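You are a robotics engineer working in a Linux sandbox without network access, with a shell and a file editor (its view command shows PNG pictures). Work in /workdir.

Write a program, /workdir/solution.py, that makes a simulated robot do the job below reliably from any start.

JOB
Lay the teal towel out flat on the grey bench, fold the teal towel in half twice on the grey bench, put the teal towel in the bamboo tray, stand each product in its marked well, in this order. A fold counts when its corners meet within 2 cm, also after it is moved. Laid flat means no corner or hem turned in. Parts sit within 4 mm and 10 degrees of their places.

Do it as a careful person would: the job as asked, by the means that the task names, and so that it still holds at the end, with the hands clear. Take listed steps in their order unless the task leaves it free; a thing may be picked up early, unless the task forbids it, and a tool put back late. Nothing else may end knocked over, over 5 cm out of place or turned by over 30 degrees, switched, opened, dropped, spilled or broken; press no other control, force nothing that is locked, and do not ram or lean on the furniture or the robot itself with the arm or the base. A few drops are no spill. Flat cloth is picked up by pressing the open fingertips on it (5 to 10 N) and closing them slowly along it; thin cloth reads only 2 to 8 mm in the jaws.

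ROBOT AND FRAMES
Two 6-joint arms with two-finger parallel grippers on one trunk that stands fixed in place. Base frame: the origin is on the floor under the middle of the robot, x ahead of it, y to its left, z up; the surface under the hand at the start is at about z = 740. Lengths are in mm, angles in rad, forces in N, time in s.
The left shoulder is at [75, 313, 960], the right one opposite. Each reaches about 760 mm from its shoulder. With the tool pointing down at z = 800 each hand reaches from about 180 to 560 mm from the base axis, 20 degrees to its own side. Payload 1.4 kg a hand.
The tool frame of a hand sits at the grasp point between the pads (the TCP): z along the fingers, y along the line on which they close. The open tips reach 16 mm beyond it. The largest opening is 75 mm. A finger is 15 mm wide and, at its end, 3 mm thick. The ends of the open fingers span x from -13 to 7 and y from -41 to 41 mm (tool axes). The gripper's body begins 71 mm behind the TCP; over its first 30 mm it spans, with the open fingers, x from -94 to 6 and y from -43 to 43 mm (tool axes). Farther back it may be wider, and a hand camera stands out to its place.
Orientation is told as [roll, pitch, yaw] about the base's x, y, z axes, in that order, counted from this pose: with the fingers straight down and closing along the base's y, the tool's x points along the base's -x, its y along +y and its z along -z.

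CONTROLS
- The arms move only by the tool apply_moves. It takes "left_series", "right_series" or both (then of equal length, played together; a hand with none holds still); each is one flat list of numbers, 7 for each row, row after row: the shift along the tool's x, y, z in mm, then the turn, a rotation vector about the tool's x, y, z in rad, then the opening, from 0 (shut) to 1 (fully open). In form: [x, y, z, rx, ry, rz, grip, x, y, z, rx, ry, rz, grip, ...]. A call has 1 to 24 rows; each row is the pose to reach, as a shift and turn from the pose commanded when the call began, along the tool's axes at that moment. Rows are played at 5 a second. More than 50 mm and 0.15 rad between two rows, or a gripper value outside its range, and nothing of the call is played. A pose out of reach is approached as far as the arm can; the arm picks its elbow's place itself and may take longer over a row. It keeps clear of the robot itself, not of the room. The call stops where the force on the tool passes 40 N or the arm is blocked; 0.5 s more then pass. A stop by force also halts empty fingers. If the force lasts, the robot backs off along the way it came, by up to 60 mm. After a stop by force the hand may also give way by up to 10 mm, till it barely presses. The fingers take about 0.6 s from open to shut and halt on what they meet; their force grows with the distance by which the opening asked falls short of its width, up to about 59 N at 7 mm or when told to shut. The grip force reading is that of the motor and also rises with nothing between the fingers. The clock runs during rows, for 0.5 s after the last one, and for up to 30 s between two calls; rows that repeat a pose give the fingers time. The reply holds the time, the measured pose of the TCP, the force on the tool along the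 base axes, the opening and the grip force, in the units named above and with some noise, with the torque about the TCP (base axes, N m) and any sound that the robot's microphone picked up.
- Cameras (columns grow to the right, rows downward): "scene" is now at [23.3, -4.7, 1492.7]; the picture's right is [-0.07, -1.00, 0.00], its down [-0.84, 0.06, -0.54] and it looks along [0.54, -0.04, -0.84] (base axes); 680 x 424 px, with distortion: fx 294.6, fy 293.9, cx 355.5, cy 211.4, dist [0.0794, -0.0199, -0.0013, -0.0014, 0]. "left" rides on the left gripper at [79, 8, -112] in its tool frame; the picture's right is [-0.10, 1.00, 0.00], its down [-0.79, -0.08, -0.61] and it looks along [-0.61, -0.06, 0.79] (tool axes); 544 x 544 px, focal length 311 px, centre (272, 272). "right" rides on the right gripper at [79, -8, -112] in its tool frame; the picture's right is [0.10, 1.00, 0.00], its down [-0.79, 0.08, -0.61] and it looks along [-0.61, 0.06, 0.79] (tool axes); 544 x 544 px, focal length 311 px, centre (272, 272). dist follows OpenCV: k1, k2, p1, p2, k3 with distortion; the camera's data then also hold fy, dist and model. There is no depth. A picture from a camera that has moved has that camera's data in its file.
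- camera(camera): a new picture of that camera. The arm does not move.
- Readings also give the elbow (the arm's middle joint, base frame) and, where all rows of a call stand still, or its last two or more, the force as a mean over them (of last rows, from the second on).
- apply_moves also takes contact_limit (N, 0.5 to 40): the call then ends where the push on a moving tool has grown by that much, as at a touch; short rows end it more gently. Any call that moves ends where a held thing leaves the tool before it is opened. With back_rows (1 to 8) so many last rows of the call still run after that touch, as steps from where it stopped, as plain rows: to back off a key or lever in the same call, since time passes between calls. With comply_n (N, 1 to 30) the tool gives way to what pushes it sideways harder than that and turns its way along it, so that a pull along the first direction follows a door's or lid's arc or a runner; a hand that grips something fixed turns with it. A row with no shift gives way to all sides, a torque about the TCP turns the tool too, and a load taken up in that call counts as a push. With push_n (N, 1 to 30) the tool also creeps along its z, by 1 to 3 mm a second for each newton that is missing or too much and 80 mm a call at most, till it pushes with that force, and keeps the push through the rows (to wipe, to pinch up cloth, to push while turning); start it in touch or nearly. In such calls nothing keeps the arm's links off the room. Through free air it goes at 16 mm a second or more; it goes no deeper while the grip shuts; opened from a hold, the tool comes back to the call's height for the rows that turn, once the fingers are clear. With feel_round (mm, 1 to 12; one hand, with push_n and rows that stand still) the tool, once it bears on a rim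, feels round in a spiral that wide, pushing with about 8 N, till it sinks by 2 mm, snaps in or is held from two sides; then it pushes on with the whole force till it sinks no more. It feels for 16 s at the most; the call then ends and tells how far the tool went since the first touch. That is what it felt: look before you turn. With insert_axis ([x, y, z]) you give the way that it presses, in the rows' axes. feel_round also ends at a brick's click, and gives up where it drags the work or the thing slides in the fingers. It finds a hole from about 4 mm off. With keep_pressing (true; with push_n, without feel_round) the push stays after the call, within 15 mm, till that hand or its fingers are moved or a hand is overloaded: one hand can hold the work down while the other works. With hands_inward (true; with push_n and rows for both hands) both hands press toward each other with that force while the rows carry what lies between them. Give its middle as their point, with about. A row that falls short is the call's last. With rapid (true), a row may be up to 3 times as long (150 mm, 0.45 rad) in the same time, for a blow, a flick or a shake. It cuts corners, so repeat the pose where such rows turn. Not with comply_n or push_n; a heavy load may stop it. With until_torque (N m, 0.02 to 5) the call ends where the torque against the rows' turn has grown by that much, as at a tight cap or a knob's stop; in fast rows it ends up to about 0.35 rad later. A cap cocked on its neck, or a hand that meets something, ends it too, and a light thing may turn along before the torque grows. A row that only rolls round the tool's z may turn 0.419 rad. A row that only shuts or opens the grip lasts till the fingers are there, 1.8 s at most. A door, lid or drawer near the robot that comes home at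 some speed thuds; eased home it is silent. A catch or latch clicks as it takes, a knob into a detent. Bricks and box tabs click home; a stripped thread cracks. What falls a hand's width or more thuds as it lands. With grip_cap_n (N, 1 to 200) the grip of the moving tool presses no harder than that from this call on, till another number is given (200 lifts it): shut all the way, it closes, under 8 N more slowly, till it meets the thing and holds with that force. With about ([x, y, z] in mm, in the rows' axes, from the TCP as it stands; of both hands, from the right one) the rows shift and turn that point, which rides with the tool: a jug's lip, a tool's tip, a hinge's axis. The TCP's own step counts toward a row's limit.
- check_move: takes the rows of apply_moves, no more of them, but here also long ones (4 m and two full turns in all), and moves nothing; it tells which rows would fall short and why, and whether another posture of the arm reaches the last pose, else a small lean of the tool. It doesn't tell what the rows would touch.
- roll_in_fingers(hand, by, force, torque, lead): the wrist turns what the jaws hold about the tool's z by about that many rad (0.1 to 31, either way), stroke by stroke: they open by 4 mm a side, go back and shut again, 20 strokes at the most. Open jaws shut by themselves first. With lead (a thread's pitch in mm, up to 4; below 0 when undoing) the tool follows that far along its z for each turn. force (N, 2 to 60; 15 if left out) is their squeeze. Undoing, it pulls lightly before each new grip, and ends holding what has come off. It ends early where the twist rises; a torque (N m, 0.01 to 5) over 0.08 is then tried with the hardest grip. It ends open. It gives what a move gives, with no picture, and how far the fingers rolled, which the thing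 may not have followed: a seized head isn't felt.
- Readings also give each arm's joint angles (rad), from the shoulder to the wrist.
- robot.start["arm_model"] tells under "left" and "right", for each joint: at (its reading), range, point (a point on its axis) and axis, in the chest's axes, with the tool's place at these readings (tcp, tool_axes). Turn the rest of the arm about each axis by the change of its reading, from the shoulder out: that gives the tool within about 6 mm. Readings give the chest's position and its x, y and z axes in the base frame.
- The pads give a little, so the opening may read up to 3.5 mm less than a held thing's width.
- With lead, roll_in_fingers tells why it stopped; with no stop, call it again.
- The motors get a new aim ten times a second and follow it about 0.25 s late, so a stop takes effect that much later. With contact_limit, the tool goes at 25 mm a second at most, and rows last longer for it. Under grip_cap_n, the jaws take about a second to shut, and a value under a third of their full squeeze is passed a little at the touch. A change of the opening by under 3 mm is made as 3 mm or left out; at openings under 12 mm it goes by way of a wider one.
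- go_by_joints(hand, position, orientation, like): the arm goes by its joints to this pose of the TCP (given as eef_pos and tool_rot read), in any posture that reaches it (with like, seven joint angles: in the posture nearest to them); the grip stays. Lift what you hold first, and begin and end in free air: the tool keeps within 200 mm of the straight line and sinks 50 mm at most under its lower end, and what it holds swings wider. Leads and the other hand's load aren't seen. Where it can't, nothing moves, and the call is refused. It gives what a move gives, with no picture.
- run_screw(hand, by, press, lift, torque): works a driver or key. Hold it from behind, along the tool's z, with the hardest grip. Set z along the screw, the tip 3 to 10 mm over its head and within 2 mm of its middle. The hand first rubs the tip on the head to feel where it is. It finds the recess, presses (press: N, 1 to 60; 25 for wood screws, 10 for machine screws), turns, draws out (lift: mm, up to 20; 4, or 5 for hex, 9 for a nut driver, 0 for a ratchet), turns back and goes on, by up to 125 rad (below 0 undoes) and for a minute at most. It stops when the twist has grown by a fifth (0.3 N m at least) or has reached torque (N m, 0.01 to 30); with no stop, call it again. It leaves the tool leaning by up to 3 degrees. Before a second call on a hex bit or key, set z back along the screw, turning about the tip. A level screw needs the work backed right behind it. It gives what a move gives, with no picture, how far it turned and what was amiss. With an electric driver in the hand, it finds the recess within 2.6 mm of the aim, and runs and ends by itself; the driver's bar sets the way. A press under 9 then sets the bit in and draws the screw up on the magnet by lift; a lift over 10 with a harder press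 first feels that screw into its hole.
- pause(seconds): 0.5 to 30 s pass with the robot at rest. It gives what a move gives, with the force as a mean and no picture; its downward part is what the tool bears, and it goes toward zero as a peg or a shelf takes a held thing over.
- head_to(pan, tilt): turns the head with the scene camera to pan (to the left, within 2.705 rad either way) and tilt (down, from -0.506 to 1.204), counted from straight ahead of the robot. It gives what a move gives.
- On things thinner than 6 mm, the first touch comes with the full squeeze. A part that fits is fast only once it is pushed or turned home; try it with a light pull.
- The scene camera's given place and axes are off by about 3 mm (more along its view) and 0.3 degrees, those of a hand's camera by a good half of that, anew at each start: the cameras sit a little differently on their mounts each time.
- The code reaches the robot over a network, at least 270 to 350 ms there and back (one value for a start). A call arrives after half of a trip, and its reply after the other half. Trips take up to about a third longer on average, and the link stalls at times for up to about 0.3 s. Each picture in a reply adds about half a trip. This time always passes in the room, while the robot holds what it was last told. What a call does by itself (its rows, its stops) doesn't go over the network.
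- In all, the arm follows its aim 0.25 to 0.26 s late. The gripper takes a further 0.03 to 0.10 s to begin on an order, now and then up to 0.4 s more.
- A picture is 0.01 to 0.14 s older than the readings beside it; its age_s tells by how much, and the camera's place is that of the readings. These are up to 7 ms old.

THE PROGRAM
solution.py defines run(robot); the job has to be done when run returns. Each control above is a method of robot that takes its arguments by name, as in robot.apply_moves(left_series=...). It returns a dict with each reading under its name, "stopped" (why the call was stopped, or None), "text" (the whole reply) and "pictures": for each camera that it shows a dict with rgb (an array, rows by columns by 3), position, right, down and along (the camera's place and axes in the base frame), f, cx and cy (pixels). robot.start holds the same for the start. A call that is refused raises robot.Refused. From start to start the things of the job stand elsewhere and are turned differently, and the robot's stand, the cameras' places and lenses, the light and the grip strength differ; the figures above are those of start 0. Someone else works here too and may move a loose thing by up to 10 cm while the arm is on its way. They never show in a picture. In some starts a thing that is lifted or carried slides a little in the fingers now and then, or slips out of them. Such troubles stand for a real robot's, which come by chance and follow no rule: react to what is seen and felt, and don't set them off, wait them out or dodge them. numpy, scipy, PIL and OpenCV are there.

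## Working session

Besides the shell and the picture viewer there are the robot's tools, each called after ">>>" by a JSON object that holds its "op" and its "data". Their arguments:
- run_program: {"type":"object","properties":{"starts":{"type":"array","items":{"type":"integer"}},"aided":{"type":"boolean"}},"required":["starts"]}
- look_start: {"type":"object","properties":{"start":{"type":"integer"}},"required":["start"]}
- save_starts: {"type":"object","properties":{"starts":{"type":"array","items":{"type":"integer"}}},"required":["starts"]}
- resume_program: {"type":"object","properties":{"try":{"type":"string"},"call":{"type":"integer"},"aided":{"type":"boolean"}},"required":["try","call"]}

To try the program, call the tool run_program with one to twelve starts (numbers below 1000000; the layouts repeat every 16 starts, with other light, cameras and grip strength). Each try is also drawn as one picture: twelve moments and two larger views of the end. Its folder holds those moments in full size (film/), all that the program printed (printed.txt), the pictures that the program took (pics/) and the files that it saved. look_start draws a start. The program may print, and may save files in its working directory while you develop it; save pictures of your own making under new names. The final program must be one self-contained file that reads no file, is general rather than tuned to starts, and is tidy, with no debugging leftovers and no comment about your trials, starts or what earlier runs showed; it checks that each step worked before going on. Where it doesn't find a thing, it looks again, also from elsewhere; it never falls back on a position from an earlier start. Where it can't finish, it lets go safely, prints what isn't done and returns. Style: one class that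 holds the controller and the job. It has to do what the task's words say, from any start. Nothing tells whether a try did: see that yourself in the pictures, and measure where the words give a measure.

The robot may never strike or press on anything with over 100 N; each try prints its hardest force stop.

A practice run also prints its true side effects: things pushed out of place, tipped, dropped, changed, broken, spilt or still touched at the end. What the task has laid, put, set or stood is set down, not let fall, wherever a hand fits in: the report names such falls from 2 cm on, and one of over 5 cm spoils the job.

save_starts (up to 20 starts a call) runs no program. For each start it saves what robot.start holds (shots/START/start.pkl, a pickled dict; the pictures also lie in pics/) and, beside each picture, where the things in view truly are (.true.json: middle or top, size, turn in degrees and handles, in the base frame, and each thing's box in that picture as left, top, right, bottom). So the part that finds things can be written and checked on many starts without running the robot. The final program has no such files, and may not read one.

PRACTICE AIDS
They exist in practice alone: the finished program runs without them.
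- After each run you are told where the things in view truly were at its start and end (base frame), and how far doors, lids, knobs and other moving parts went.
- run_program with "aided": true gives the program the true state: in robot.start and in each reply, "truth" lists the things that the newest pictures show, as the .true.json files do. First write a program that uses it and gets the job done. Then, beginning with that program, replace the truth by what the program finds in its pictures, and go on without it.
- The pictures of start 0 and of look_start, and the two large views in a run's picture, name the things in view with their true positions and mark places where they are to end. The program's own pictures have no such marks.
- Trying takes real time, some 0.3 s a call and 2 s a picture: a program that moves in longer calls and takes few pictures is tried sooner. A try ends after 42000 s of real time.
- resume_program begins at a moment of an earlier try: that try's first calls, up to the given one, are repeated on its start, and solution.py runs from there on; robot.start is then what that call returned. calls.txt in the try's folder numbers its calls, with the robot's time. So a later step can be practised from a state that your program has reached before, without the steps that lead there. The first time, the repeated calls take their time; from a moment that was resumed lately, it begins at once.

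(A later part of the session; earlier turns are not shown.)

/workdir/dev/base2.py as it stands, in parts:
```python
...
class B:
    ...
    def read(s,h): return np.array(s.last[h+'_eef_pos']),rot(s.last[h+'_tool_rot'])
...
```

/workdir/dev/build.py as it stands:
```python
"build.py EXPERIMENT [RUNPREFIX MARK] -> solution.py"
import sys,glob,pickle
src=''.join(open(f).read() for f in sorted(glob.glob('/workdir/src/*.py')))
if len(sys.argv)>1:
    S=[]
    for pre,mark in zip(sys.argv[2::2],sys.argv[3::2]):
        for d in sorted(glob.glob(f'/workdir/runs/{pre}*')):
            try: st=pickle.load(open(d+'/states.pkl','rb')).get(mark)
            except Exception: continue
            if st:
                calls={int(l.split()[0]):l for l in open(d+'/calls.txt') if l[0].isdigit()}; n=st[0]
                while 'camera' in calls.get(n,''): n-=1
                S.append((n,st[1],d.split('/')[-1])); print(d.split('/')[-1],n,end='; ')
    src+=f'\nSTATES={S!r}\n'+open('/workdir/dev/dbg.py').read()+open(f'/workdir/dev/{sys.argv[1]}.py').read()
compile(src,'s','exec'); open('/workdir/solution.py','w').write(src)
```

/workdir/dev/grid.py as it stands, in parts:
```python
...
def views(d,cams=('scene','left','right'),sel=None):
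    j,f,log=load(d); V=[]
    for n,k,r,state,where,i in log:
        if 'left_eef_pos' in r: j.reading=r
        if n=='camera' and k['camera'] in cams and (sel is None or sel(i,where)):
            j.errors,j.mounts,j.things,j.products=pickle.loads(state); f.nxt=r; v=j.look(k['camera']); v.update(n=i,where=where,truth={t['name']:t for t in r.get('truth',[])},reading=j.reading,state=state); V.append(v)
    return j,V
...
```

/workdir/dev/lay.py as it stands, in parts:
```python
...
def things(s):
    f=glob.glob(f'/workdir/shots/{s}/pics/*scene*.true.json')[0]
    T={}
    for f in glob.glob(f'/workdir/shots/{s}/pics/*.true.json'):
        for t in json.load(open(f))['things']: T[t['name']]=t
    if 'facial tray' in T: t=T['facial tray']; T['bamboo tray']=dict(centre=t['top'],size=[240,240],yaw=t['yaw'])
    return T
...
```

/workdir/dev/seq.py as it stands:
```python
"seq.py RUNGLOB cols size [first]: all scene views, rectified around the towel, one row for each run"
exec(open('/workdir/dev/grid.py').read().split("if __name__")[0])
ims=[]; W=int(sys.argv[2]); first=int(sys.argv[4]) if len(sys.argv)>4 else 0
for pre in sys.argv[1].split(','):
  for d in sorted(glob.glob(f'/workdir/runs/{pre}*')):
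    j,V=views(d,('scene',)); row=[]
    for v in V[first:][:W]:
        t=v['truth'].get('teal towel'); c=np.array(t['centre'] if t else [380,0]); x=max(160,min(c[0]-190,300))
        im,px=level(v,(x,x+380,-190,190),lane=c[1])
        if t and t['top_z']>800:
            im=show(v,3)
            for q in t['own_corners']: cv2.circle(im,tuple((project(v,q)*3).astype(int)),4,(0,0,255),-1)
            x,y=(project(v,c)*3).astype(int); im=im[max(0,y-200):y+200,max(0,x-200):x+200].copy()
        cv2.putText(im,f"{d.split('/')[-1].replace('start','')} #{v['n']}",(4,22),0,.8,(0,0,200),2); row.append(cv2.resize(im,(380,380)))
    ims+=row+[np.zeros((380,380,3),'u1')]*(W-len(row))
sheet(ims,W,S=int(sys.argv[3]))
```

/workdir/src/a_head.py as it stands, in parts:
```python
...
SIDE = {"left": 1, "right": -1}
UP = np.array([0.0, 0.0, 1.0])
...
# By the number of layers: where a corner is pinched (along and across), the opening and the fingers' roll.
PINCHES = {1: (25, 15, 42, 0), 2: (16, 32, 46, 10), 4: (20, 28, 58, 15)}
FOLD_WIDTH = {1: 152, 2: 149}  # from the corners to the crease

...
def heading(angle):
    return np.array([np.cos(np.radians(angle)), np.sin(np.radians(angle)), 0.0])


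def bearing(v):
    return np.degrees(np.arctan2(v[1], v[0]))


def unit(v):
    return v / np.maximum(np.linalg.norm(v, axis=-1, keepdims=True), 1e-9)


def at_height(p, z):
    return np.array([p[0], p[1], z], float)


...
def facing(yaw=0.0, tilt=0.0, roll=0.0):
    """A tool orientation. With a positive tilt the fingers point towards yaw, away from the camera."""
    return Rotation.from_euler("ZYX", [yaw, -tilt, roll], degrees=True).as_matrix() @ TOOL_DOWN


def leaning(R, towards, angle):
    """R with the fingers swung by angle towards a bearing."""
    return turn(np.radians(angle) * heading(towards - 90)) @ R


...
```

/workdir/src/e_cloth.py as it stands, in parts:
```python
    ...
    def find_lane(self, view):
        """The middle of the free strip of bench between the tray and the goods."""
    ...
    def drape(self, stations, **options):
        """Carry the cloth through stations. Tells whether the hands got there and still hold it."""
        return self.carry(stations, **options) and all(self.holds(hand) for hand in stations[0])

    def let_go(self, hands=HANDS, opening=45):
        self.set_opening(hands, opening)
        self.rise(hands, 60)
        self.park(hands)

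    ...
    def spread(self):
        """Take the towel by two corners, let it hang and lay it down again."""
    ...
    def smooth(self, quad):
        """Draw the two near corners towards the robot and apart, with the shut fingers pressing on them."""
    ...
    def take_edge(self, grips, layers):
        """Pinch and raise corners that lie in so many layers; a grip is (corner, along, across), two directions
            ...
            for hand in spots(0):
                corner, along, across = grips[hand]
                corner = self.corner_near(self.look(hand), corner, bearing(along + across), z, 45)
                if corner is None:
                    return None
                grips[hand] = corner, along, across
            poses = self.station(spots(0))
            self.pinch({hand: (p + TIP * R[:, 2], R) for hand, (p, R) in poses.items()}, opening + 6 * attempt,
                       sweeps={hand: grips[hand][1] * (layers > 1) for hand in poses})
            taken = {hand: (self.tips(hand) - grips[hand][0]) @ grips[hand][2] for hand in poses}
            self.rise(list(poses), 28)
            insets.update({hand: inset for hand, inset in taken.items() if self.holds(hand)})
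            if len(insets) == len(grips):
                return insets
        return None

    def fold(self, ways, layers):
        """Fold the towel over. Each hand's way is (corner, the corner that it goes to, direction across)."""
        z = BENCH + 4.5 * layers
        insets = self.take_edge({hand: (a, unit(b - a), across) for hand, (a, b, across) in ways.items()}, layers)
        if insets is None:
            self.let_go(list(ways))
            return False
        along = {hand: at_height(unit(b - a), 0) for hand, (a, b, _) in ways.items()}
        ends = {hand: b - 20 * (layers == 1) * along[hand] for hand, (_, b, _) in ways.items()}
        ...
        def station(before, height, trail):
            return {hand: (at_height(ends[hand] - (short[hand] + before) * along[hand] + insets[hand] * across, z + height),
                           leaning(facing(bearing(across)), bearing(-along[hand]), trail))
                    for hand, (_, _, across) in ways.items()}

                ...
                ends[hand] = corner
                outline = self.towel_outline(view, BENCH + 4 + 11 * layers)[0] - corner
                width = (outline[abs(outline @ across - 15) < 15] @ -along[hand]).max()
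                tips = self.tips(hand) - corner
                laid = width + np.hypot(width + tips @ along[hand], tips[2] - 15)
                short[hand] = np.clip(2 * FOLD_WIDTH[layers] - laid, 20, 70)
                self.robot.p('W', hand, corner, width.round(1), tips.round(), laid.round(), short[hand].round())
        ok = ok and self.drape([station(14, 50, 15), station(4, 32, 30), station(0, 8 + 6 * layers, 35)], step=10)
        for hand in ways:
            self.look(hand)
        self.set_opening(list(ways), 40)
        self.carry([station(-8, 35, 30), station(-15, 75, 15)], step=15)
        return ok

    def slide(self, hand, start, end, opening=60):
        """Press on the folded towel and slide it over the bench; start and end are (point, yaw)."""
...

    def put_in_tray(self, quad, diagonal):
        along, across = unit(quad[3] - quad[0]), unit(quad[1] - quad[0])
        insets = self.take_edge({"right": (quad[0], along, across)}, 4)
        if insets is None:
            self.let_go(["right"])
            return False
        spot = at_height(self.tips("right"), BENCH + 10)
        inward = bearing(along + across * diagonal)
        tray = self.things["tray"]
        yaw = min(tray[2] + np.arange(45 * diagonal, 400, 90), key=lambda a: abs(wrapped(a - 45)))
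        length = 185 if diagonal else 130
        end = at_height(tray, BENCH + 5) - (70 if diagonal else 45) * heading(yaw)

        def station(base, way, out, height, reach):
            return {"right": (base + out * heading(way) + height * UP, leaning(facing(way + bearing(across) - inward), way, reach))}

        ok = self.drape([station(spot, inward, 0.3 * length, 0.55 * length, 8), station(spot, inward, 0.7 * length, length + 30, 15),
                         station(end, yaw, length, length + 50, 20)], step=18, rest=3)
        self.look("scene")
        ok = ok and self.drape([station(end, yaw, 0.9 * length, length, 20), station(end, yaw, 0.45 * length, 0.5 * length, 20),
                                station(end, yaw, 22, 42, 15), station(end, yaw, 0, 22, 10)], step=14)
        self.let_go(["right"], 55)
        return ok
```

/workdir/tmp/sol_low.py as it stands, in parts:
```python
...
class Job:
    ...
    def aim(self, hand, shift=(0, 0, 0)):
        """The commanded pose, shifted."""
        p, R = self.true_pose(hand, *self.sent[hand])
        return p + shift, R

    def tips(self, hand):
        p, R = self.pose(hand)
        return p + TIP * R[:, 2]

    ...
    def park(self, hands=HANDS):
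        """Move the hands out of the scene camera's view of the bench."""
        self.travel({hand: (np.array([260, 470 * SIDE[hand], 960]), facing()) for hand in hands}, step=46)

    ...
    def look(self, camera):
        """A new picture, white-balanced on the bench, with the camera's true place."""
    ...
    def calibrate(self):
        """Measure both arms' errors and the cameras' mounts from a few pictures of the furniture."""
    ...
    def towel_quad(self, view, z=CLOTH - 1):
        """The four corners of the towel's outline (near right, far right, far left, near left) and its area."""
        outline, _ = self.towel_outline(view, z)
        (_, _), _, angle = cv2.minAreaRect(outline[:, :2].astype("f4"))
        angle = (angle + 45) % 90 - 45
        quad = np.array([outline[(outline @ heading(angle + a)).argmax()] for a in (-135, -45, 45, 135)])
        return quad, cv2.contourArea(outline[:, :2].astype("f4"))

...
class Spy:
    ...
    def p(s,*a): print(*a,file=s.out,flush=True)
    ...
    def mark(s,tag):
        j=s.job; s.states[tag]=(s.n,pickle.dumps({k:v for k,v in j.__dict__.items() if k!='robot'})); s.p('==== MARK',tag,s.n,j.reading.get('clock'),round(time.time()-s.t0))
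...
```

View /workdir/tmp/a.png

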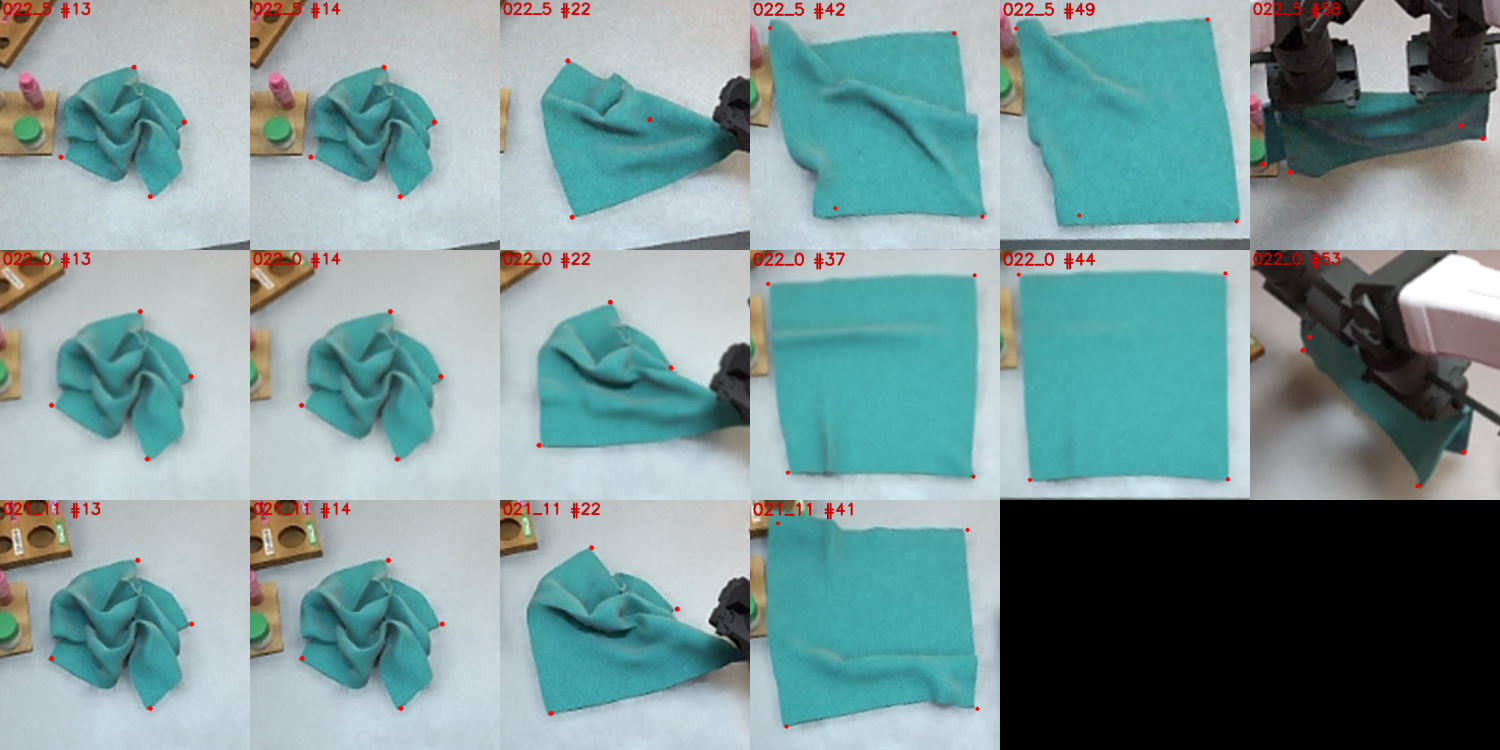

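```bash
cd /workdir && cat > tmp/l.py <<'E'
exec(open('/workdir/dev/grid.py').read().split("if __name__")[0])
for d in sorted(glob.glob('/workdir/runs/022*')+glob.glob('/workdir/runs/03[0-4]*')):
    j,V=views(d,('scene',))
    for v in V:
        t=v['truth'].get('teal towel')
        if t and t['top_z']<785 and 'tw' in v['where']:
            q,a=j.towel_quad(v); c=np.array(t['own_corners'])
            print(d[14:],v['n'],t['lies_open'],t['top_z'],round(a/315**2,3),np.linalg.norm(q-np.roll(q,-1,0),axis=1).round(),np.linalg.norm(q[:2]-q[2:],axis=1).round(),np.linalg.norm(q[:,None,:2]-c[:,:2],axis=2).min(1).round(),q[0,:2].round())
E
python3 tmp/l.py
```

```text
022_start0 37 0.93 759.0 0.914 [300. 307. 286. 276.] [420. 406.] [3. 5. 6. 4.] [ 233. -153.]
022_start0 44 0.99 752.0 0.976 [308. 309. 308. 297.] [439. 426.] [1. 5. 5. 3.] [ 216. -163.]
022_start0 58 0.51 771.0 0.477 [304. 143. 308. 144.] [335. 341.] [  3.   6. 144.  40.] [ 354. -167.]
022_start13 35 0.92 761.0 0.923 [297. 306. 291. 278.] [422. 407.] [2. 5. 5. 1.] [240. -72.]
022_start13 42 0.99 751.0 0.991 [309. 308. 309. 300.] [443. 423.] [1. 5. 6. 3.] [213. -85.]
022_start13 56 0.52 778.0 0.508 [310. 128. 330. 118.] [343. 342.] [  2.   2. 114.  96.] [375. -89.]
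022_start13 70 0.28 782.0 0.274 [156. 146. 151. 150.] [218. 208.] [127.   2. 126. 175.] [320. -18.]
022_start3 35 0.95 766.0 0.971 [295. 302. 309. 296.] [427. 422.] [2. 3. 4. 1.] [ 244. -153.]
022_start3 42 0.98 762.0 1.0 [310. 303. 313. 306.] [440. 432.] [1. 3. 3. 1.] [ 217. -166.]
022_start3 57 0.52 766.0 0.52 [313. 151. 317. 149.] [344. 355.] [  2.   7. 137. 134.] [ 362. -174.]
022_start3 71 0.3 781.0 0.303 [215. 124. 144. 152.] [244. 202.] [116.   7.  91. 121.] [ 305. -107.]
022_start5 42 0.78 776.0 0.776 [279. 280. 302. 257.] [436. 350.] [ 4.  1.  9. 33.] [ 245. -203.]
022_start5 49 0.9 767.0 0.896 [306. 289. 312. 273.] [448. 385.] [ 5.  1.  7. 34.] [ 221. -205.]
022_start5 64 0.36 779.0 0.356 [ 90. 297. 128. 306.] [334. 305.] [56. 25. 84. 46.] [ 327. -186.]
022_start5 80 0.46 777.0 0.442 [128. 309. 132. 306.] [332. 334.] [127.   0.   6.  42.] [ 308. -247.]
022_start7 37 0.92 768.0 0.916 [300. 305. 285. 294.] [430. 407.] [8. 2. 7. 7.] [ 239. -213.]
022_start7 44 0.98 751.0 0.981 [309. 309. 312. 303.] [446. 425.] [6. 2. 7. 7.] [ 219. -220.]
022_start7 58 0.53 762.0 0.524 [318. 142. 313. 142.] [347. 345.] [  4.   4. 122. 139.] [ 352. -224.]
022_start9 35 0.96 764.0 0.95 [289. 308. 312. 299.] [438. 416.] [5. 4. 8. 4.] [ 244. -216.]
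022_start9 42 0.98 751.0 0.983 [307. 308. 315. 302.] [447. 425.] [4. 4. 4. 4.] [ 220. -222.]
030_start7 45 0.98 751.0 0.98 [310. 308. 312. 303.] [446. 425.] [6. 2. 7. 7.] [ 219. -219.]
030_start7 66 0.53 759.0 0.515 [152. 317. 155. 310.] [349. 349.] [  2. 154. 150.   5.] [ 253. -232.]
030_start7 81 0.28 779.0 0.267 [153. 150. 159. 158.] [217. 221.] [  2. 152. 213. 137.] [ 252. -234.]
031_start13 43 0.99 751.0 0.99 [309. 308. 308. 301.] [443. 423.] [1. 5. 6. 2.] [213. -85.]
031_start13 69 0.98 753.0 0.98 [306. 294. 305. 308.] [428. 430.] [2. 7. 4. 3.] [ 298. -108.]
032_start7 82 0.28 779.0 0.267 [151. 151. 160. 157.] [216. 222.] [  1. 152. 213. 137.] [ 253. -234.]
033_start7 82 0.28 779.0 0.267 [152. 151. 160. 157.] [216. 221.] [  2. 151. 213. 137.] [ 253. -233.]
033_start7 90 0.28 776.0 0.279 [167. 161. 156. 149.] [215. 232.] [209. 143.   5. 148.] [ 276. -199.]
034_start7 82 0.28 779.0 0.267 [152. 151. 160. 157.] [216. 221.] [  2. 151. 213. 137.] [ 253. -233.]
```

```bash
cd /workdir && python3 - <<'E'
import re
f='src/a_head.py'; s=open(f).read()
s=s.replace("PINCHES = {1: (25, 15, 42, 0), 2: (16, 32, 46, 10), 4: (20, 28, 58, 15)}","PINCHES = {1: (19, 16, 42, 5), 2: (16, 32, 46, 10), 4: (20, 42, 60, 15)}")
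s=s.replace("FOLD_WIDTH = {1: 152, 2: 149}","FOLD_WIDTH = {1: 152, 2: 145}")
open(f,'w').write(s)
f='src/e_cloth.py'; s=open(f).read()
s=s.replace("""        return np.clip(-60, ys[widest] + 185, ys[widest + 1] - 185) if np.diff(ys)[widest] > 370 \\
            else ys[widest:widest + 2].mean()""","""        margin = min(175, np.diff(ys)[widest] / 2)
        return np.clip(-60, ys[widest] + margin, ys[widest + 1] - margin)""")
s=s.replace("sweeps={hand: grips[hand][1] * (layers > 1) for hand in poses})","14 + 4 * (layers == 4), {hand: grips[hand][1] for hand in poses})")
s=s.replace('def fold(self, ways, layers):','def fold(self, ways, layers, aside):')
s=s.replace("* along[hand] + insets[hand] * across, z + height),","* along[hand] + insets[hand] * across + aside, z + height),")
s=s.replace("""        for hand in ways:
            self.look(hand)
""","")
s=s[:s.index("    def put_in_tray")]+'''    def put_in_tray(self, quad):
        """Take the stack by its loose edge, near the corners, and draw it over the rim into the tray."""
        along, across = unit(quad[3] - quad[0]), unit(quad[1] - quad[0])
        insets = self.take_edge({"right": (quad[0], along, across)}, 4)
        if insets is None:
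            self.let_go(["right"])
            return False
        tray = self.things["tray"]
        yaw = (tray[2] + 45) % 90 - 45

        def station(back, z):
            return {"right": (at_height(tray, z) + back * heading(yaw + 90) + (insets["right"] - 78) * heading(yaw),
                              leaning(facing(yaw), yaw + 90, 30))}

        ok = self.drape([{"right": (at_height(self.tips("right"), 790), self.aim("right")[1])},
                         station(110, 815), station(-30, 805), station(-55, 765)], step=12)
        self.let_go(["right"], 55)
        return ok
'''
open(f,'w').write(s)
E
cat > dev/x10.py <<'E'
def tw(j,s,tag,n=1):
    j.park(); v=j.look('scene'); t=s.truth['teal towel']; c=np.array(t['own_corners']); q,a=j.towel_quad(v,740+4*n); s.mark(tag)
    L=np.linalg.norm(q-np.roll(q,-1,0),axis=1).astype(int).tolist()
    if tag[0]=='s': print(tag,t['lies_open'],round(a/315**2,2),end=' | '); return q,a
    if tag=='f1': x=[(c[1]-c[0]).astype(int).tolist(),(c[2]-c[3]).astype(int).tolist()]
    else:
        o=0 if j.lane<10 else 3; x=(c-c[o]).astype(int).tolist()+[int(np.linalg.norm(c[:,None,:2]-c[:,:2],axis=-1).max()),int(np.linalg.norm(c[:,None]-c,axis=-1).max())]
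    print(tag,str(x).replace(' ',''),L,end=' | '); return q,a
def main(j,s):
    stage=STAGE
    if not STATE:
        s.p('cal',j.calibrate().round(2).tolist(),j.things); j.park(); j.lane=j.find_lane(j.look('scene')); s.p('lane',j.lane); s.mark('cal')
    if stage<1:
        if not j.spread(): tw(j,s,'sfail'); return
        q,a=tw(j,s,'spread'); j.smooth(q)
    h='right' if j.lane<10 else 'left'
    if stage<2:
        q,a=tw(j,s,'smooth')
        if a<.95*315**2: return
        ok=j.fold({'right':(q[1],q[0],unit(q[2]-q[1])),'left':(q[2],q[3],unit(q[1]-q[2]))},1,5*heading(90*SIDE[h]))
        if not ok: print('nofold')
    if stage<3:
        q,a=tw(j,s,'f1',2)
        if a>.6*315**2: return
        a,b=(q[3],q[0])[::-SIDE[h]]
        ok=j.fold({h:(a,b,np.cross(UP,unit(q[0]-q[3])))},2,0)
    q,a=tw(j,s,'f2',3)
    if h=='left':
        c=at_height(q.mean(0),756); a=bearing(q[1]-q[0]); j.slide('left',(c,-70),(np.array([340,j.lane-30,756.]),20-a)); q,a=tw(j,s,'turned',3)
    j.put_in_tray(q); tw(j,s,'tray',4)
STAGE=0
E
python3 dev/build.py x10
```

```text
(no output)
```

>>> {"op": "run_program", "data": {"starts": [16,17,18,20,22,29], "aided": true}}

```text
start 16: the program ran to its end; ended at 192 s after 85 calls; force stops 0; side effects: none; picture: runs/037_start16/film.png
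truly, at the start (base frame, mm): teal towel middle [404.0, 1.0, 758.0], its own corners [[280.0, -23.0, 743.0], [403.0, -98.0, 743.0], [526.0, -28.0, 743.0], [370.0, 110.0, 743.0]], 35% lying open; grey bench top [600.0, -55.0, 740.0], turned -90.0 degrees; facial tray top [399.0, -414.0, 745.0], turned -112.0 degrees; facial caddy middle [657.0, 210.0, 750.0], turned 38.0 degrees; small cleanser bottle middle [472.0, 266.0, 792.0], turned -85.0 degrees; small toner bottle middle [478.0, 199.0, 788.0], turned -85.0 degrees; small serum bottle middle [467.0, 334.0, 781.0], turned -85.0 degrees; small mask jar middle [410.0, 193.0, 769.0], turned -85.0 degrees; small cream jar middle [399.0, 329.0, 768.0], turned -85.0 degrees; small eye gel vial middle [405.0, 261.0, 776.0], turned -85.0 degrees; goods board middle [439.0, 264.0, 744.0], turned -85.0 degrees
truly, at the end (base frame, mm): teal towel middle [389.0, -386.0, 760.0], its own corners [[298.0, -444.0, 751.0], [290.0, -458.0, 755.0], [297.0, -477.0, 759.0], [361.0, -237.0, 756.0]], 33% lying open; grey bench top [600.0, -55.0, 740.0], turned -90.0 degrees; facial tray top [399.0, -414.0, 745.0], turned -112.0 degrees; facial caddy middle [657.0, 210.0, 750.0], turned 38.0 degrees; small cleanser bottle middle [472.0, 266.0, 792.0], turned -85.0 degrees; small toner bottle middle [478.0, 199.0, 788.0], turned -85.0 degrees; small serum bottle middle [467.0, 334.0, 781.0], turned -85.0 degrees; small mask jar middle [410.0, 193.0, 769.0], turned -85.0 degrees; small cream jar middle [399.0, 329.0, 768.0], turned -85.0 degrees; small eye gel vial middle [405.0, 261.0, 776.0], turned -85.0 degrees; bamboo tray middle [399.0, -414.0, 751.0], turned -112.0 degrees; goods board middle [439.0, 264.0, 744.0], turned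 -85.0 degrees
spread 0.96 0.94 | smooth 0.99 0.97 | f1 [[1,-3,10],[4,-3,9]] [147, 313, 154, 310] | f2 [[0,0,0],[0,-3,7],[16,-18,13],[-38,232,-5],255,256] [131, 156, 189, 255] | tray [[0,0,0],[-8,-14,4],[-1,-33,8],[63,207,5],248,248] [110, 197, 112, 247] |

start 17: the program ran to its end; ended at 212 s after 91 calls; force stops 0; side effects: none; picture: runs/037_start17/film.png
truly, at the start (base frame, mm): teal towel middle [404.0, 1.0, 758.0], its own corners [[280.0, -23.0, 743.0], [403.0, -98.0, 743.0], [526.0, -28.0, 743.0], [370.0, 110.0, 743.0]], 35% lying open; grey bench top [600.0, -55.0, 740.0], turned -90.0 degrees; facial tray top [405.0, -368.0, 745.0], turned -71.0 degrees; facial caddy middle [634.0, 233.0, 750.0], turned 106.0 degrees; small cleanser bottle middle [462.0, 247.0, 792.0], turned -90.0 degrees; small toner bottle middle [463.0, 179.0, 788.0], turned -90.0 degrees; small serum bottle middle [461.0, 315.0, 781.0], turned -90.0 degrees; small mask jar middle [395.0, 178.0, 769.0], turned -90.0 degrees; small cream jar middle [393.0, 314.0, 768.0], turned -90.0 degrees; small eye gel vial middle [394.0, 246.0, 776.0], turned -90.0 degrees; goods board middle [428.0, 247.0, 744.0], turned -90.0 degrees; bamboo tray middle [405.0, -368.0, 751.0], turned -71.0 degrees
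truly, at the end (base frame, mm): teal towel middle [405.0, -365.0, 765.0], its own corners [[378.0, -478.0, 756.0], [442.0, -467.0, 768.0], [411.0, -302.0, 776.0], [369.0, -459.0, 755.0]], 26% lying open; grey bench top [600.0, -55.0, 740.0], turned -90.0 degrees; facial caddy middle [634.0, 233.0, 750.0], turned 106.0 degrees; small cleanser bottle middle [462.0, 247.0, 792.0], turned -90.0 degrees; small toner bottle middle [463.0, 179.0, 788.0], turned -90.0 degrees; small serum bottle middle [461.0, 315.0, 781.0], turned -90.0 degrees; small mask jar middle [395.0, 178.0, 769.0], turned -90.0 degrees; small cream jar middle [393.0, 314.0, 768.0], turned -90.0 degrees; small eye gel vial middle [394.0, 246.0, 776.0], turned -90.0 degrees; bamboo tray middle [405.0, -368.0, 751.0], turned -71.0 degrees; goods board middle [428.0, 247.0, 744.0], turned -90.0 degrees
spread 0.96 0.95 | smooth 1.0 0.99 | f1 [[65,-2,12],[108,-1,12]] [154, 315, 156, 304] | f2 [[0,0,0],[61,-6,12],[123,135,23],[5,20,12],182,184] [153, 147, 156, 153] | tray [[0,0,0],[64,11,12],[33,176,20],[-9,19,-1],179,180] [126, 160, 149, 147] |

start 18: the program ran to its end; ended at 224 s after 105 calls; force stops 0; side effects: none; picture: runs/037_start18/film.png
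truly, at the start (base frame, mm): teal towel middle [404.0, 1.0, 758.0], its own corners [[280.0, -23.0, 743.0], [403.0, -98.0, 743.0], [526.0, -28.0, 743.0], [370.0, 110.0, 743.0]], 35% lying open; grey bench top [600.0, -55.0, 740.0], turned -90.0 degrees; facial tray top [350.0, -352.0, 745.0], turned -75.0 degrees; facial caddy middle [654.0, 155.0, 750.0], turned 75.0 degrees; small cleanser bottle middle [466.0, 233.0, 792.0], turned -92.0 degrees; small toner bottle middle [464.0, 165.0, 788.0], turned -92.0 degrees; small serum bottle middle [467.0, 301.0, 781.0], turned -92.0 degrees; small mask jar middle [396.0, 167.0, 769.0], turned -92.0 degrees; small cream jar middle [399.0, 303.0, 768.0], turned -92.0 degrees; small eye gel vial middle [398.0, 235.0, 776.0], turned -92.0 degrees; bamboo tray middle [350.0, -352.0, 751.0], turned -75.0 degrees; goods board middle [432.0, 234.0, 744.0], turned -92.0 degrees
truly, at the end (base frame, mm): teal towel middle [334.0, -298.0, 757.0], its own corners [[224.0, -194.0, 744.0], [240.0, -206.0, 749.0], [310.0, -475.0, 748.0], [297.0, -451.0, 766.0]], 42% lying open; grey bench top [600.0, -55.0, 740.0], turned -90.0 degrees; facial tray top [350.0, -352.0, 745.0], turned -75.0 degrees; facial caddy middle [654.0, 155.0, 750.0], turned 75.0 degrees; small cleanser bottle middle [466.0, 233.0, 792.0], turned -92.0 degrees; small toner bottle middle [464.0, 165.0, 788.0], turned -92.0 degrees; small serum bottle middle [467.0, 301.0, 781.0], turned -92.0 degrees; small mask jar middle [396.0, 167.0, 769.0], turned -92.0 degrees; small cream jar middle [399.0, 303.0, 768.0], turned -92.0 degrees; small eye gel vial middle [398.0, 235.0, 776.0], turned -92.0 degrees; bamboo tray middle [350.0, -352.0, 751.0], turned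 -75.0 degrees; goods board middle [432.0, 234.0, 744.0], turned -92.0 degrees
spread 0.97 0.94 | smooth 0.99 0.98 | f1 [[21,2,15],[12,-7,15]] [156, 318, 153, 303] | f2 [[0,0,0],[20,-2,14],[42,-48,9],[28,-24,26],63,64] [117, 143, 158, 182] | tray [[0,0,0],[16,-12,5],[86,-281,4],[73,-257,22],293,293] [149, 192, 161, 298] |

start 20: the program ran to its end; ended at 207 s after 85 calls; force stops 0; side effects: none; picture: runs/037_start20/film.png
truly, at the start (base frame, mm): teal towel middle [404.0, 1.0, 758.0], its own corners [[280.0, -23.0, 743.0], [403.0, -98.0, 743.0], [526.0, -28.0, 743.0], [370.0, 110.0, 743.0]], 35% lying open; grey bench top [600.0, -55.0, 740.0], turned -90.0 degrees; facial tray top [365.0, -434.0, 745.0], turned -77.0 degrees; facial caddy middle [647.0, 181.0, 750.0], turned 169.0 degrees; small cleanser bottle middle [468.0, 219.0, 792.0], turned -97.0 degrees; small toner bottle middle [460.0, 152.0, 788.0], turned -97.0 degrees; small serum bottle middle [477.0, 287.0, 781.0], turned -97.0 degrees; small mask jar middle [392.0, 160.0, 769.0], turned -97.0 degrees; small cream jar middle [409.0, 295.0, 768.0], turned -97.0 degrees; small eye gel vial middle [401.0, 228.0, 776.0], turned -97.0 degrees; goods board middle [435.0, 224.0, 744.0], turned -97.0 degrees
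truly, at the end (base frame, mm): teal towel middle [344.0, -414.0, 759.0], its own corners [[296.0, -516.0, 751.0], [299.0, -528.0, 756.0], [314.0, -540.0, 758.0], [241.0, -303.0, 743.0]], 33% lying open; grey bench top [600.0, -55.0, 740.0], turned -90.0 degrees; facial tray top [365.0, -434.0, 745.0], turned -77.0 degrees; facial caddy middle [647.0, 181.0, 750.0], turned 169.0 degrees; small cleanser bottle middle [468.0, 219.0, 792.0], turned -97.0 degrees; small toner bottle middle [460.0, 152.0, 788.0], turned -97.0 degrees; small serum bottle middle [477.0, 287.0, 781.0], turned -97.0 degrees; small mask jar middle [392.0, 160.0, 769.0], turned -97.0 degrees; small cream jar middle [409.0, 295.0, 768.0], turned -97.0 degrees; small eye gel vial middle [401.0, 228.0, 776.0], turned -97.0 degrees; bamboo tray middle [365.0, -434.0, 751.0], turned -77.0 degrees; goods board middle [435.0, 224.0, 744.0], turned -97.0 degrees
spread 0.91 0.9 | smooth 0.99 0.98 | f1 [[3,-2,13],[6,-2,13]] [148, 312, 152, 306] | f2 [[0,0,0],[1,-1,8],[18,-18,10],[-20,241,-3],261,262] [130, 156, 192, 259] | tray [[0,0,0],[3,-12,5],[18,-24,7],[-55,213,-8],247,248] [102, 266, 54, 251] |

start 22: the program ran to its end; ended at 199 s after 85 calls; force stops 0; side effects: none; picture: runs/037_start22/film.png
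truly, at the start (base frame, mm): teal towel middle [404.0, 1.0, 758.0], its own corners [[280.0, -23.0, 743.0], [403.0, -98.0, 743.0], [526.0, -28.0, 743.0], [370.0, 110.0, 743.0]], 35% lying open; grey bench top [600.0, -55.0, 740.0], turned -90.0 degrees; facial tray top [407.0, -379.0, 745.0], turned -73.0 degrees; facial caddy middle [656.0, 152.0, 750.0], turned 155.0 degrees; small cleanser bottle middle [472.0, 240.0, 792.0], turned -99.0 degrees; small toner bottle middle [461.0, 173.0, 788.0], turned -99.0 degrees; small serum bottle middle [482.0, 307.0, 781.0], turned -99.0 degrees; small mask jar middle [394.0, 183.0, 769.0], turned -99.0 degrees; small cream jar middle [415.0, 318.0, 768.0], turned -99.0 degrees; small eye gel vial middle [404.0, 251.0, 776.0], turned -99.0 degrees; bamboo tray middle [407.0, -379.0, 751.0], turned -73.0 degrees; goods board middle [438.0, 245.0, 744.0], turned -99.0 degrees
truly, at the end (base frame, mm): teal towel middle [386.0, -356.0, 764.0], its own corners [[261.0, -287.0, 758.0], [386.0, -477.0, 755.0], [373.0, -476.0, 764.0], [346.0, -456.0, 753.0]], 31% lying open; grey bench top [600.0, -55.0, 740.0], turned -90.0 degrees; facial tray top [407.0, -379.0, 745.0], turned -73.0 degrees; facial caddy middle [656.0, 152.0, 750.0], turned 155.0 degrees; small cleanser bottle middle [472.0, 240.0, 792.0], turned -99.0 degrees; small toner bottle middle [461.0, 173.0, 788.0], turned -99.0 degrees; small serum bottle middle [482.0, 307.0, 781.0], turned -99.0 degrees; small mask jar middle [394.0, 183.0, 769.0], turned -99.0 degrees; small cream jar middle [415.0, 318.0, 768.0], turned -99.0 degrees; small eye gel vial middle [404.0, 251.0, 776.0], turned -99.0 degrees; bamboo tray middle [407.0, -379.0, 751.0], turned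 -73.0 degrees; goods board middle [438.0, 245.0, 744.0], turned -99.0 degrees
spread 0.92 0.92 | smooth 0.99 0.98 | f1 [[22,-4,11],[13,-11,10]] [154, 312, 156, 310] | f2 [[0,0,0],[22,-6,12],[20,0,26],[-5,20,12],37,37] [155, 151, 160, 153] | tray [[0,0,0],[125,-190,-3],[112,-189,6],[85,-169,-5],227,227] [156, 106, 157, 221] |

start 29: the program ran to its end; ended at 123 s after 53 calls; force stops 0; side effects: none; picture: runs/037_start29/film.png
truly, at the start (base frame, mm): teal towel middle [404.0, 101.0, 758.0], its own corners [[280.0, 77.0, 743.0], [403.0, 2.0, 743.0], [526.0, 72.0, 743.0], [370.0, 210.0, 743.0]], 35% lying open; grey bench top [600.0, 45.0, 740.0], turned -90.0 degrees; facial tray top [360.0, -261.0, 745.0], turned -110.0 degrees; facial caddy middle [668.0, 263.0, 750.0], turned 71.0 degrees; small cleanser bottle middle [466.0, 339.0, 792.0], turned -94.0 degrees; small toner bottle middle [461.0, 271.0, 788.0], turned -94.0 degrees; small serum bottle middle [471.0, 407.0, 781.0], turned -94.0 degrees; small mask jar middle [393.0, 276.0, 769.0], turned -94.0 degrees; small cream jar middle [373.0, 459.0, 764.0], turned 179.0 degrees; small eye gel vial middle [398.0, 344.0, 776.0], turned -94.0 degrees; bamboo tray middle [360.0, -261.0, 751.0], turned -110.0 degrees; goods board middle [432.0, 341.0, 744.0], turned -94.0 degrees
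truly, at the end (base frame, mm): teal towel middle [365.0, 77.0, 744.0], its own corners [[203.0, -82.0, 748.0], [514.0, -65.0, 743.0], [522.0, 236.0, 743.0], [235.0, 157.0, 743.0]], 92% lying open; grey bench top [600.0, 45.0, 740.0], turned -90.0 degrees; facial tray top [360.0, -261.0, 745.0], turned -110.0 degrees; facial caddy middle [668.0, 263.0, 750.0], turned 71.0 degrees; small cleanser bottle middle [466.0, 339.0, 792.0], turned -94.0 degrees; small toner bottle middle [461.0, 271.0, 788.0], turned -94.0 degrees; small serum bottle middle [471.0, 407.0, 781.0], turned -94.0 degrees; small mask jar middle [393.0, 276.0, 769.0], turned -94.0 degrees; small cream jar middle [373.0, 459.0, 764.0], turned 179.0 degrees; small eye gel vial middle [398.0, 344.0, 776.0], turned -94.0 degrees; goods board middle [432.0, 341.0, 744.0], turned -94.0 degrees; bamboo tray middle [360.0, -261.0, 751.0], turned -110.0 degrees
spread 0.81 0.8 | smooth 0.92 0.92 |
```

```bash
cd /workdir && python3 dev/seq.py 037 5 270 3 && for s in 16 17 18 20 22; do echo $s; grep -E "^W|take_edge.*gap|carry/drape/fold|carry/drape/put|>>" runs/037_start$s/out.txt | grep -vE "travel|press" | cut -c1-150 | sed 's/err.*F/F/' | awk 'NR>0' | grep -E "^W|pinch|>>" ; done
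```

```text
16
50 115.1 pinch/take_edge/fold l tips [494.4  98.8 742. ] F [0.9, 0.2, 3.3] gap 3.8
50 115.1 pinch/take_edge/fold r tips [ 501.6 -181.4  744.4] F [-1.2, -0.4, 3.1] gap 3.8
W right [ 226.1 -213.6  744.5] 172.5 [102.  22.  61.] 256.0 48.0
W left [217.9 100.3 744.5] 155.8 [ 98. -20.  60.] 231.0 70.0
64 146.0 pinch/take_edge/fold r tips [249.8  70.4 751.9] F [1.5, 4.8, 5.7] gap 3.8
W right [ 233.  -226.1  749. ] 268.5 [ 25. 103.  62.] 442.0 20.0
77 173.5 pinch/take_edge/put_in_tray r tips [ 285.  -175.8  752.7] F [1.6, -3.5, 12.2] gap 8.8
17
50 123.2 pinch/take_edge/fold l tips [503.6 100.7 744.8] F [2.6, -0.6, 4.2] gap 5.0
50 123.2 pinch/take_edge/fold r tips [ 506.6 -174.3  742.9] F [3.8, 1.5, 3.2] gap 4.7
W right [ 231.5 -192.   744.5] 167.6 [92. 10. 60.] 255.0 49.0
W left [226.8 118.1 744.5] 157.6 [ 95. -28.  59.] 235.0 69.0
64 155.4 pinch/take_edge/fold r tips [248.9  90.4 747.8] F [1.9, 3.2, 4.9] gap 0.0
70 165.8 pinch/take_edge/fold r tips [246.5  72.5 748.5] F [5.2, 11.8, 2.1] gap 4.3
W right [ 236.  -200.2  749. ] 165.5 [26. 90. 62.] 255.0 35.0
83 193.6 pinch/take_edge/put_in_tray r tips [ 274.3 -150.9  747.8] F [-1.6, -2.6, 7.4] gap 9.0
18
50 122.1 pinch/take_edge/fold l tips [501.2 112.5 744.8] F [0.5, 0.8, 4.2] gap 4.9
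50 122.1 pinch/take_edge/fold r tips [ 505.5 -149.9  745.9] F [3.4, 1.3, 4.7] gap 4.9
W right [ 230.6 -182.7  744.5] 161.9 [93. 12. 60.] 244.0 60.0
W left [229.5 123.9 744.5] 157.2 [ 91. -29.  60.] 239.0 65.0
64 152.1 pinch/take_edge/fold r tips [245.6 119.7 750.5] F [1.9, 1.1, 6.2] gap 35.2
     >> ["right hand out of reach, approached as far as the arm can: row 3 (row 3: the arm would meet the robot's body; short by 3.0 mm and 0.0 rad)"]
65 153.2 pinch/take_edge/fold r tips [245.6 119.7 750.4] F [0.7, 1.4, 6.5] gap 35.2
     >> ["right hand out of reach, approached as far as the arm can: row 1 (row 1: the arm would meet the robot's body; short by 8.0 mm and 0.0 rad)"]
66 154.8 pinch/take_edge/fold r tips [245.2 119.5 750.7] F [0.3, 2.1, 6.5] gap 32.4
     >> ["right hand out of reach, approached as far as the arm can: row 1 (row 1: the arm would meet the robot's body; short by 17.0 mm and 0.017 rad
67 155.9 pinch/take_edge/fold r tips [245.2 119.5 750.7] F [1.3, 1.0, 5.3] gap 32.4
     >> ["right hand out of reach, approached as far as the arm can: row 1 (row 1: the arm would meet the robot's body; short by 8.0 mm and 0.0 rad)"]
68 157.0 pinch/take_edge/fold r tips [244.7 119.1 750.8] F [0.6, -2.6, 5.6] gap 29.6
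     >> ["right hand out of reach, approached as far as the arm can: row 1 (row 1: the arm would meet the robot's body; short by 18.0 mm and 0.017 rad
69 158.1 pinch/take_edge/fold r tips [244.7 119.1 750.8] F [-0.2, -2.1, 4.7] gap 29.6
     >> ["right hand out of reach, approached as far as the arm can: row 1 (row 1: the arm would meet the robot's body; short by 8.0 mm and 0.0 rad)"]
70 159.7 pinch/take_edge/fold r tips [244.6 118.8 750.7] F [1.2, 0.6, 5.2] gap 27.0
     >> ["right hand out of reach, approached as far as the arm can: row 1 (row 1: the arm would meet the robot's body; short by 18.0 mm and 0.017 rad
71 160.8 pinch/take_edge/fold r tips [244.6 118.8 750.7] F [0.9, 0.7, 5.5] gap 27.0
     >> ["right hand out of reach, approached as far as the arm can: row 1 (row 1: the arm would meet the robot's body; short by 8.0 mm and 0.0 rad)"]
     >> ["right hand out of reach, approached as far as the arm can: row 3 (row 3: the arm would meet the robot's body; short by 4.0 mm and 0.0 rad)"]
77 170.3 pinch/take_edge/fold r tips [246.2 113.6 750.1] F [0.5, 1.7, 7.0] gap 12.9
     >> ["right hand out of reach, approached as far as the arm can: row 9 (row 9: the arm would meet the robot's body; short by 3.0 mm and 0.0 rad)"]
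78 171.9 pinch/take_edge/fold r tips [246.1 113.7 750. ] F [0.7, 2.0, 7.3] gap 8.1
     >> ["right hand out of reach, approached as far as the arm can: row 1 (row 1: the arm would meet the robot's body; short by 4.0 mm and 0.052 rad)
79 173.0 pinch/take_edge/fold r tips [246.1 113.7 750. ] F [-0.2, 3.1, 7.6] gap 8.1
     >> ["right hand out of reach, approached as far as the arm can: row 1 (row 1: the arm would meet the robot's body; short by 19.0 mm and 0.052 rad
80 174.1 pinch/take_edge/fold r tips [246.1 113.7 750.1] F [0.9, 2.4, 7.1] gap 8.1
     >> ["right hand out of reach, approached as far as the arm can: row 1 (row 1: the arm would meet the robot's body; short by 4.0 mm and 0.052 rad)
81 175.2 pinch/take_edge/fold r tips [246.1 113.7 750.1] F [0.1, 2.4, 6.7] gap 8.1
     >> ["right hand out of reach, approached as far as the arm can: row 1 (row 1: the arm would meet the robot's body; short by 19.0 mm and 0.052 rad
82 176.2 pinch/take_edge/fold r tips [246.1 113.7 750.1] F [1.2, 1.7, 7.0] gap 8.1
     >> ["right hand out of reach, approached as far as the arm can: row 1 (row 1: the arm would meet the robot's body; short by 4.0 mm and 0.052 rad)
83 177.3 pinch/take_edge/fold r tips [246.1 113.7 750.1] F [-0.2, 2.4, 6.6] gap 8.1
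     >> ["right hand out of reach, approached as far as the arm can: row 1 (row 1: the arm would meet the robot's body; short by 19.0 mm and 0.052 rad
84 178.4 pinch/take_edge/fold r tips [246.1 113.7 750.1] F [-0.5, 1.6, 7.2] gap 8.1
     >> ["right hand out of reach, approached as far as the arm can: row 1 (row 1: the arm would meet the robot's body; short by 4.0 mm and 0.052 rad)
97 206.0 pinch/take_edge/put_in_tray r tips [ 283.5 -157.9  747.5] F [2.3, -2.3, 11.5] gap 4.3
20
50 129.6 pinch/take_edge/fold l tips [503.   82.  743.7] F [3.9, -1.3, 4.5] gap 5.3
50 129.6 pinch/take_edge/fold r tips [ 493.  -194.4  742.7] F [5.2, 1.3, 3.3] gap 5.0
W right [ 216.1 -207.2  744.5] 174.9 [103.   8.  61.] 260.0 44.0
W left [233.  100.  744.5] 156.9 [ 88. -26.  60.] 240.0 64.0
64 160.8 pinch/take_edge/fold r tips [252.8  73.5 747.9] F [1.5, 4.6, 4.8] gap 5.3
W right [ 220.7 -213.8  749. ] 260.1 [33. 93. 61.] 433.0 20.0
77 188.4 pinch/take_edge/put_in_tray r tips [ 275.9 -173.3  750.3] F [1.1, -3.3, 12.3] gap 9.6
22
50 115.7 pinch/take_edge/fold l tips [499.9  95.  745.3] F [2.9, -0.5, 4.2] gap 5.0
50 115.7 pinch/take_edge/fold r tips [ 503.2 -173.4  744.5] F [-0.2, 1.3, 4.2] gap 2.9
W right [ 226.6 -197.   744.5] 167.8 [96.  7. 61.] 253.0 51.0
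W left [227.5 110.6 744.5] 156.9 [ 92. -34.  61.] 238.0 66.0
64 147.0 pinch/take_edge/fold r tips [255.2 101.9 749.4] F [1.2, 3.3, 5.1] gap 6.1
W right [ 214.6 -174.2  749. ] 148.1 [46. 55. 61.] 250.0 40.0
77 175.6 pinch/take_edge/put_in_tray r tips [ 257.9 -137.2  750.3] F [-1.0, -3.2, 8.7] gap 10.8
```

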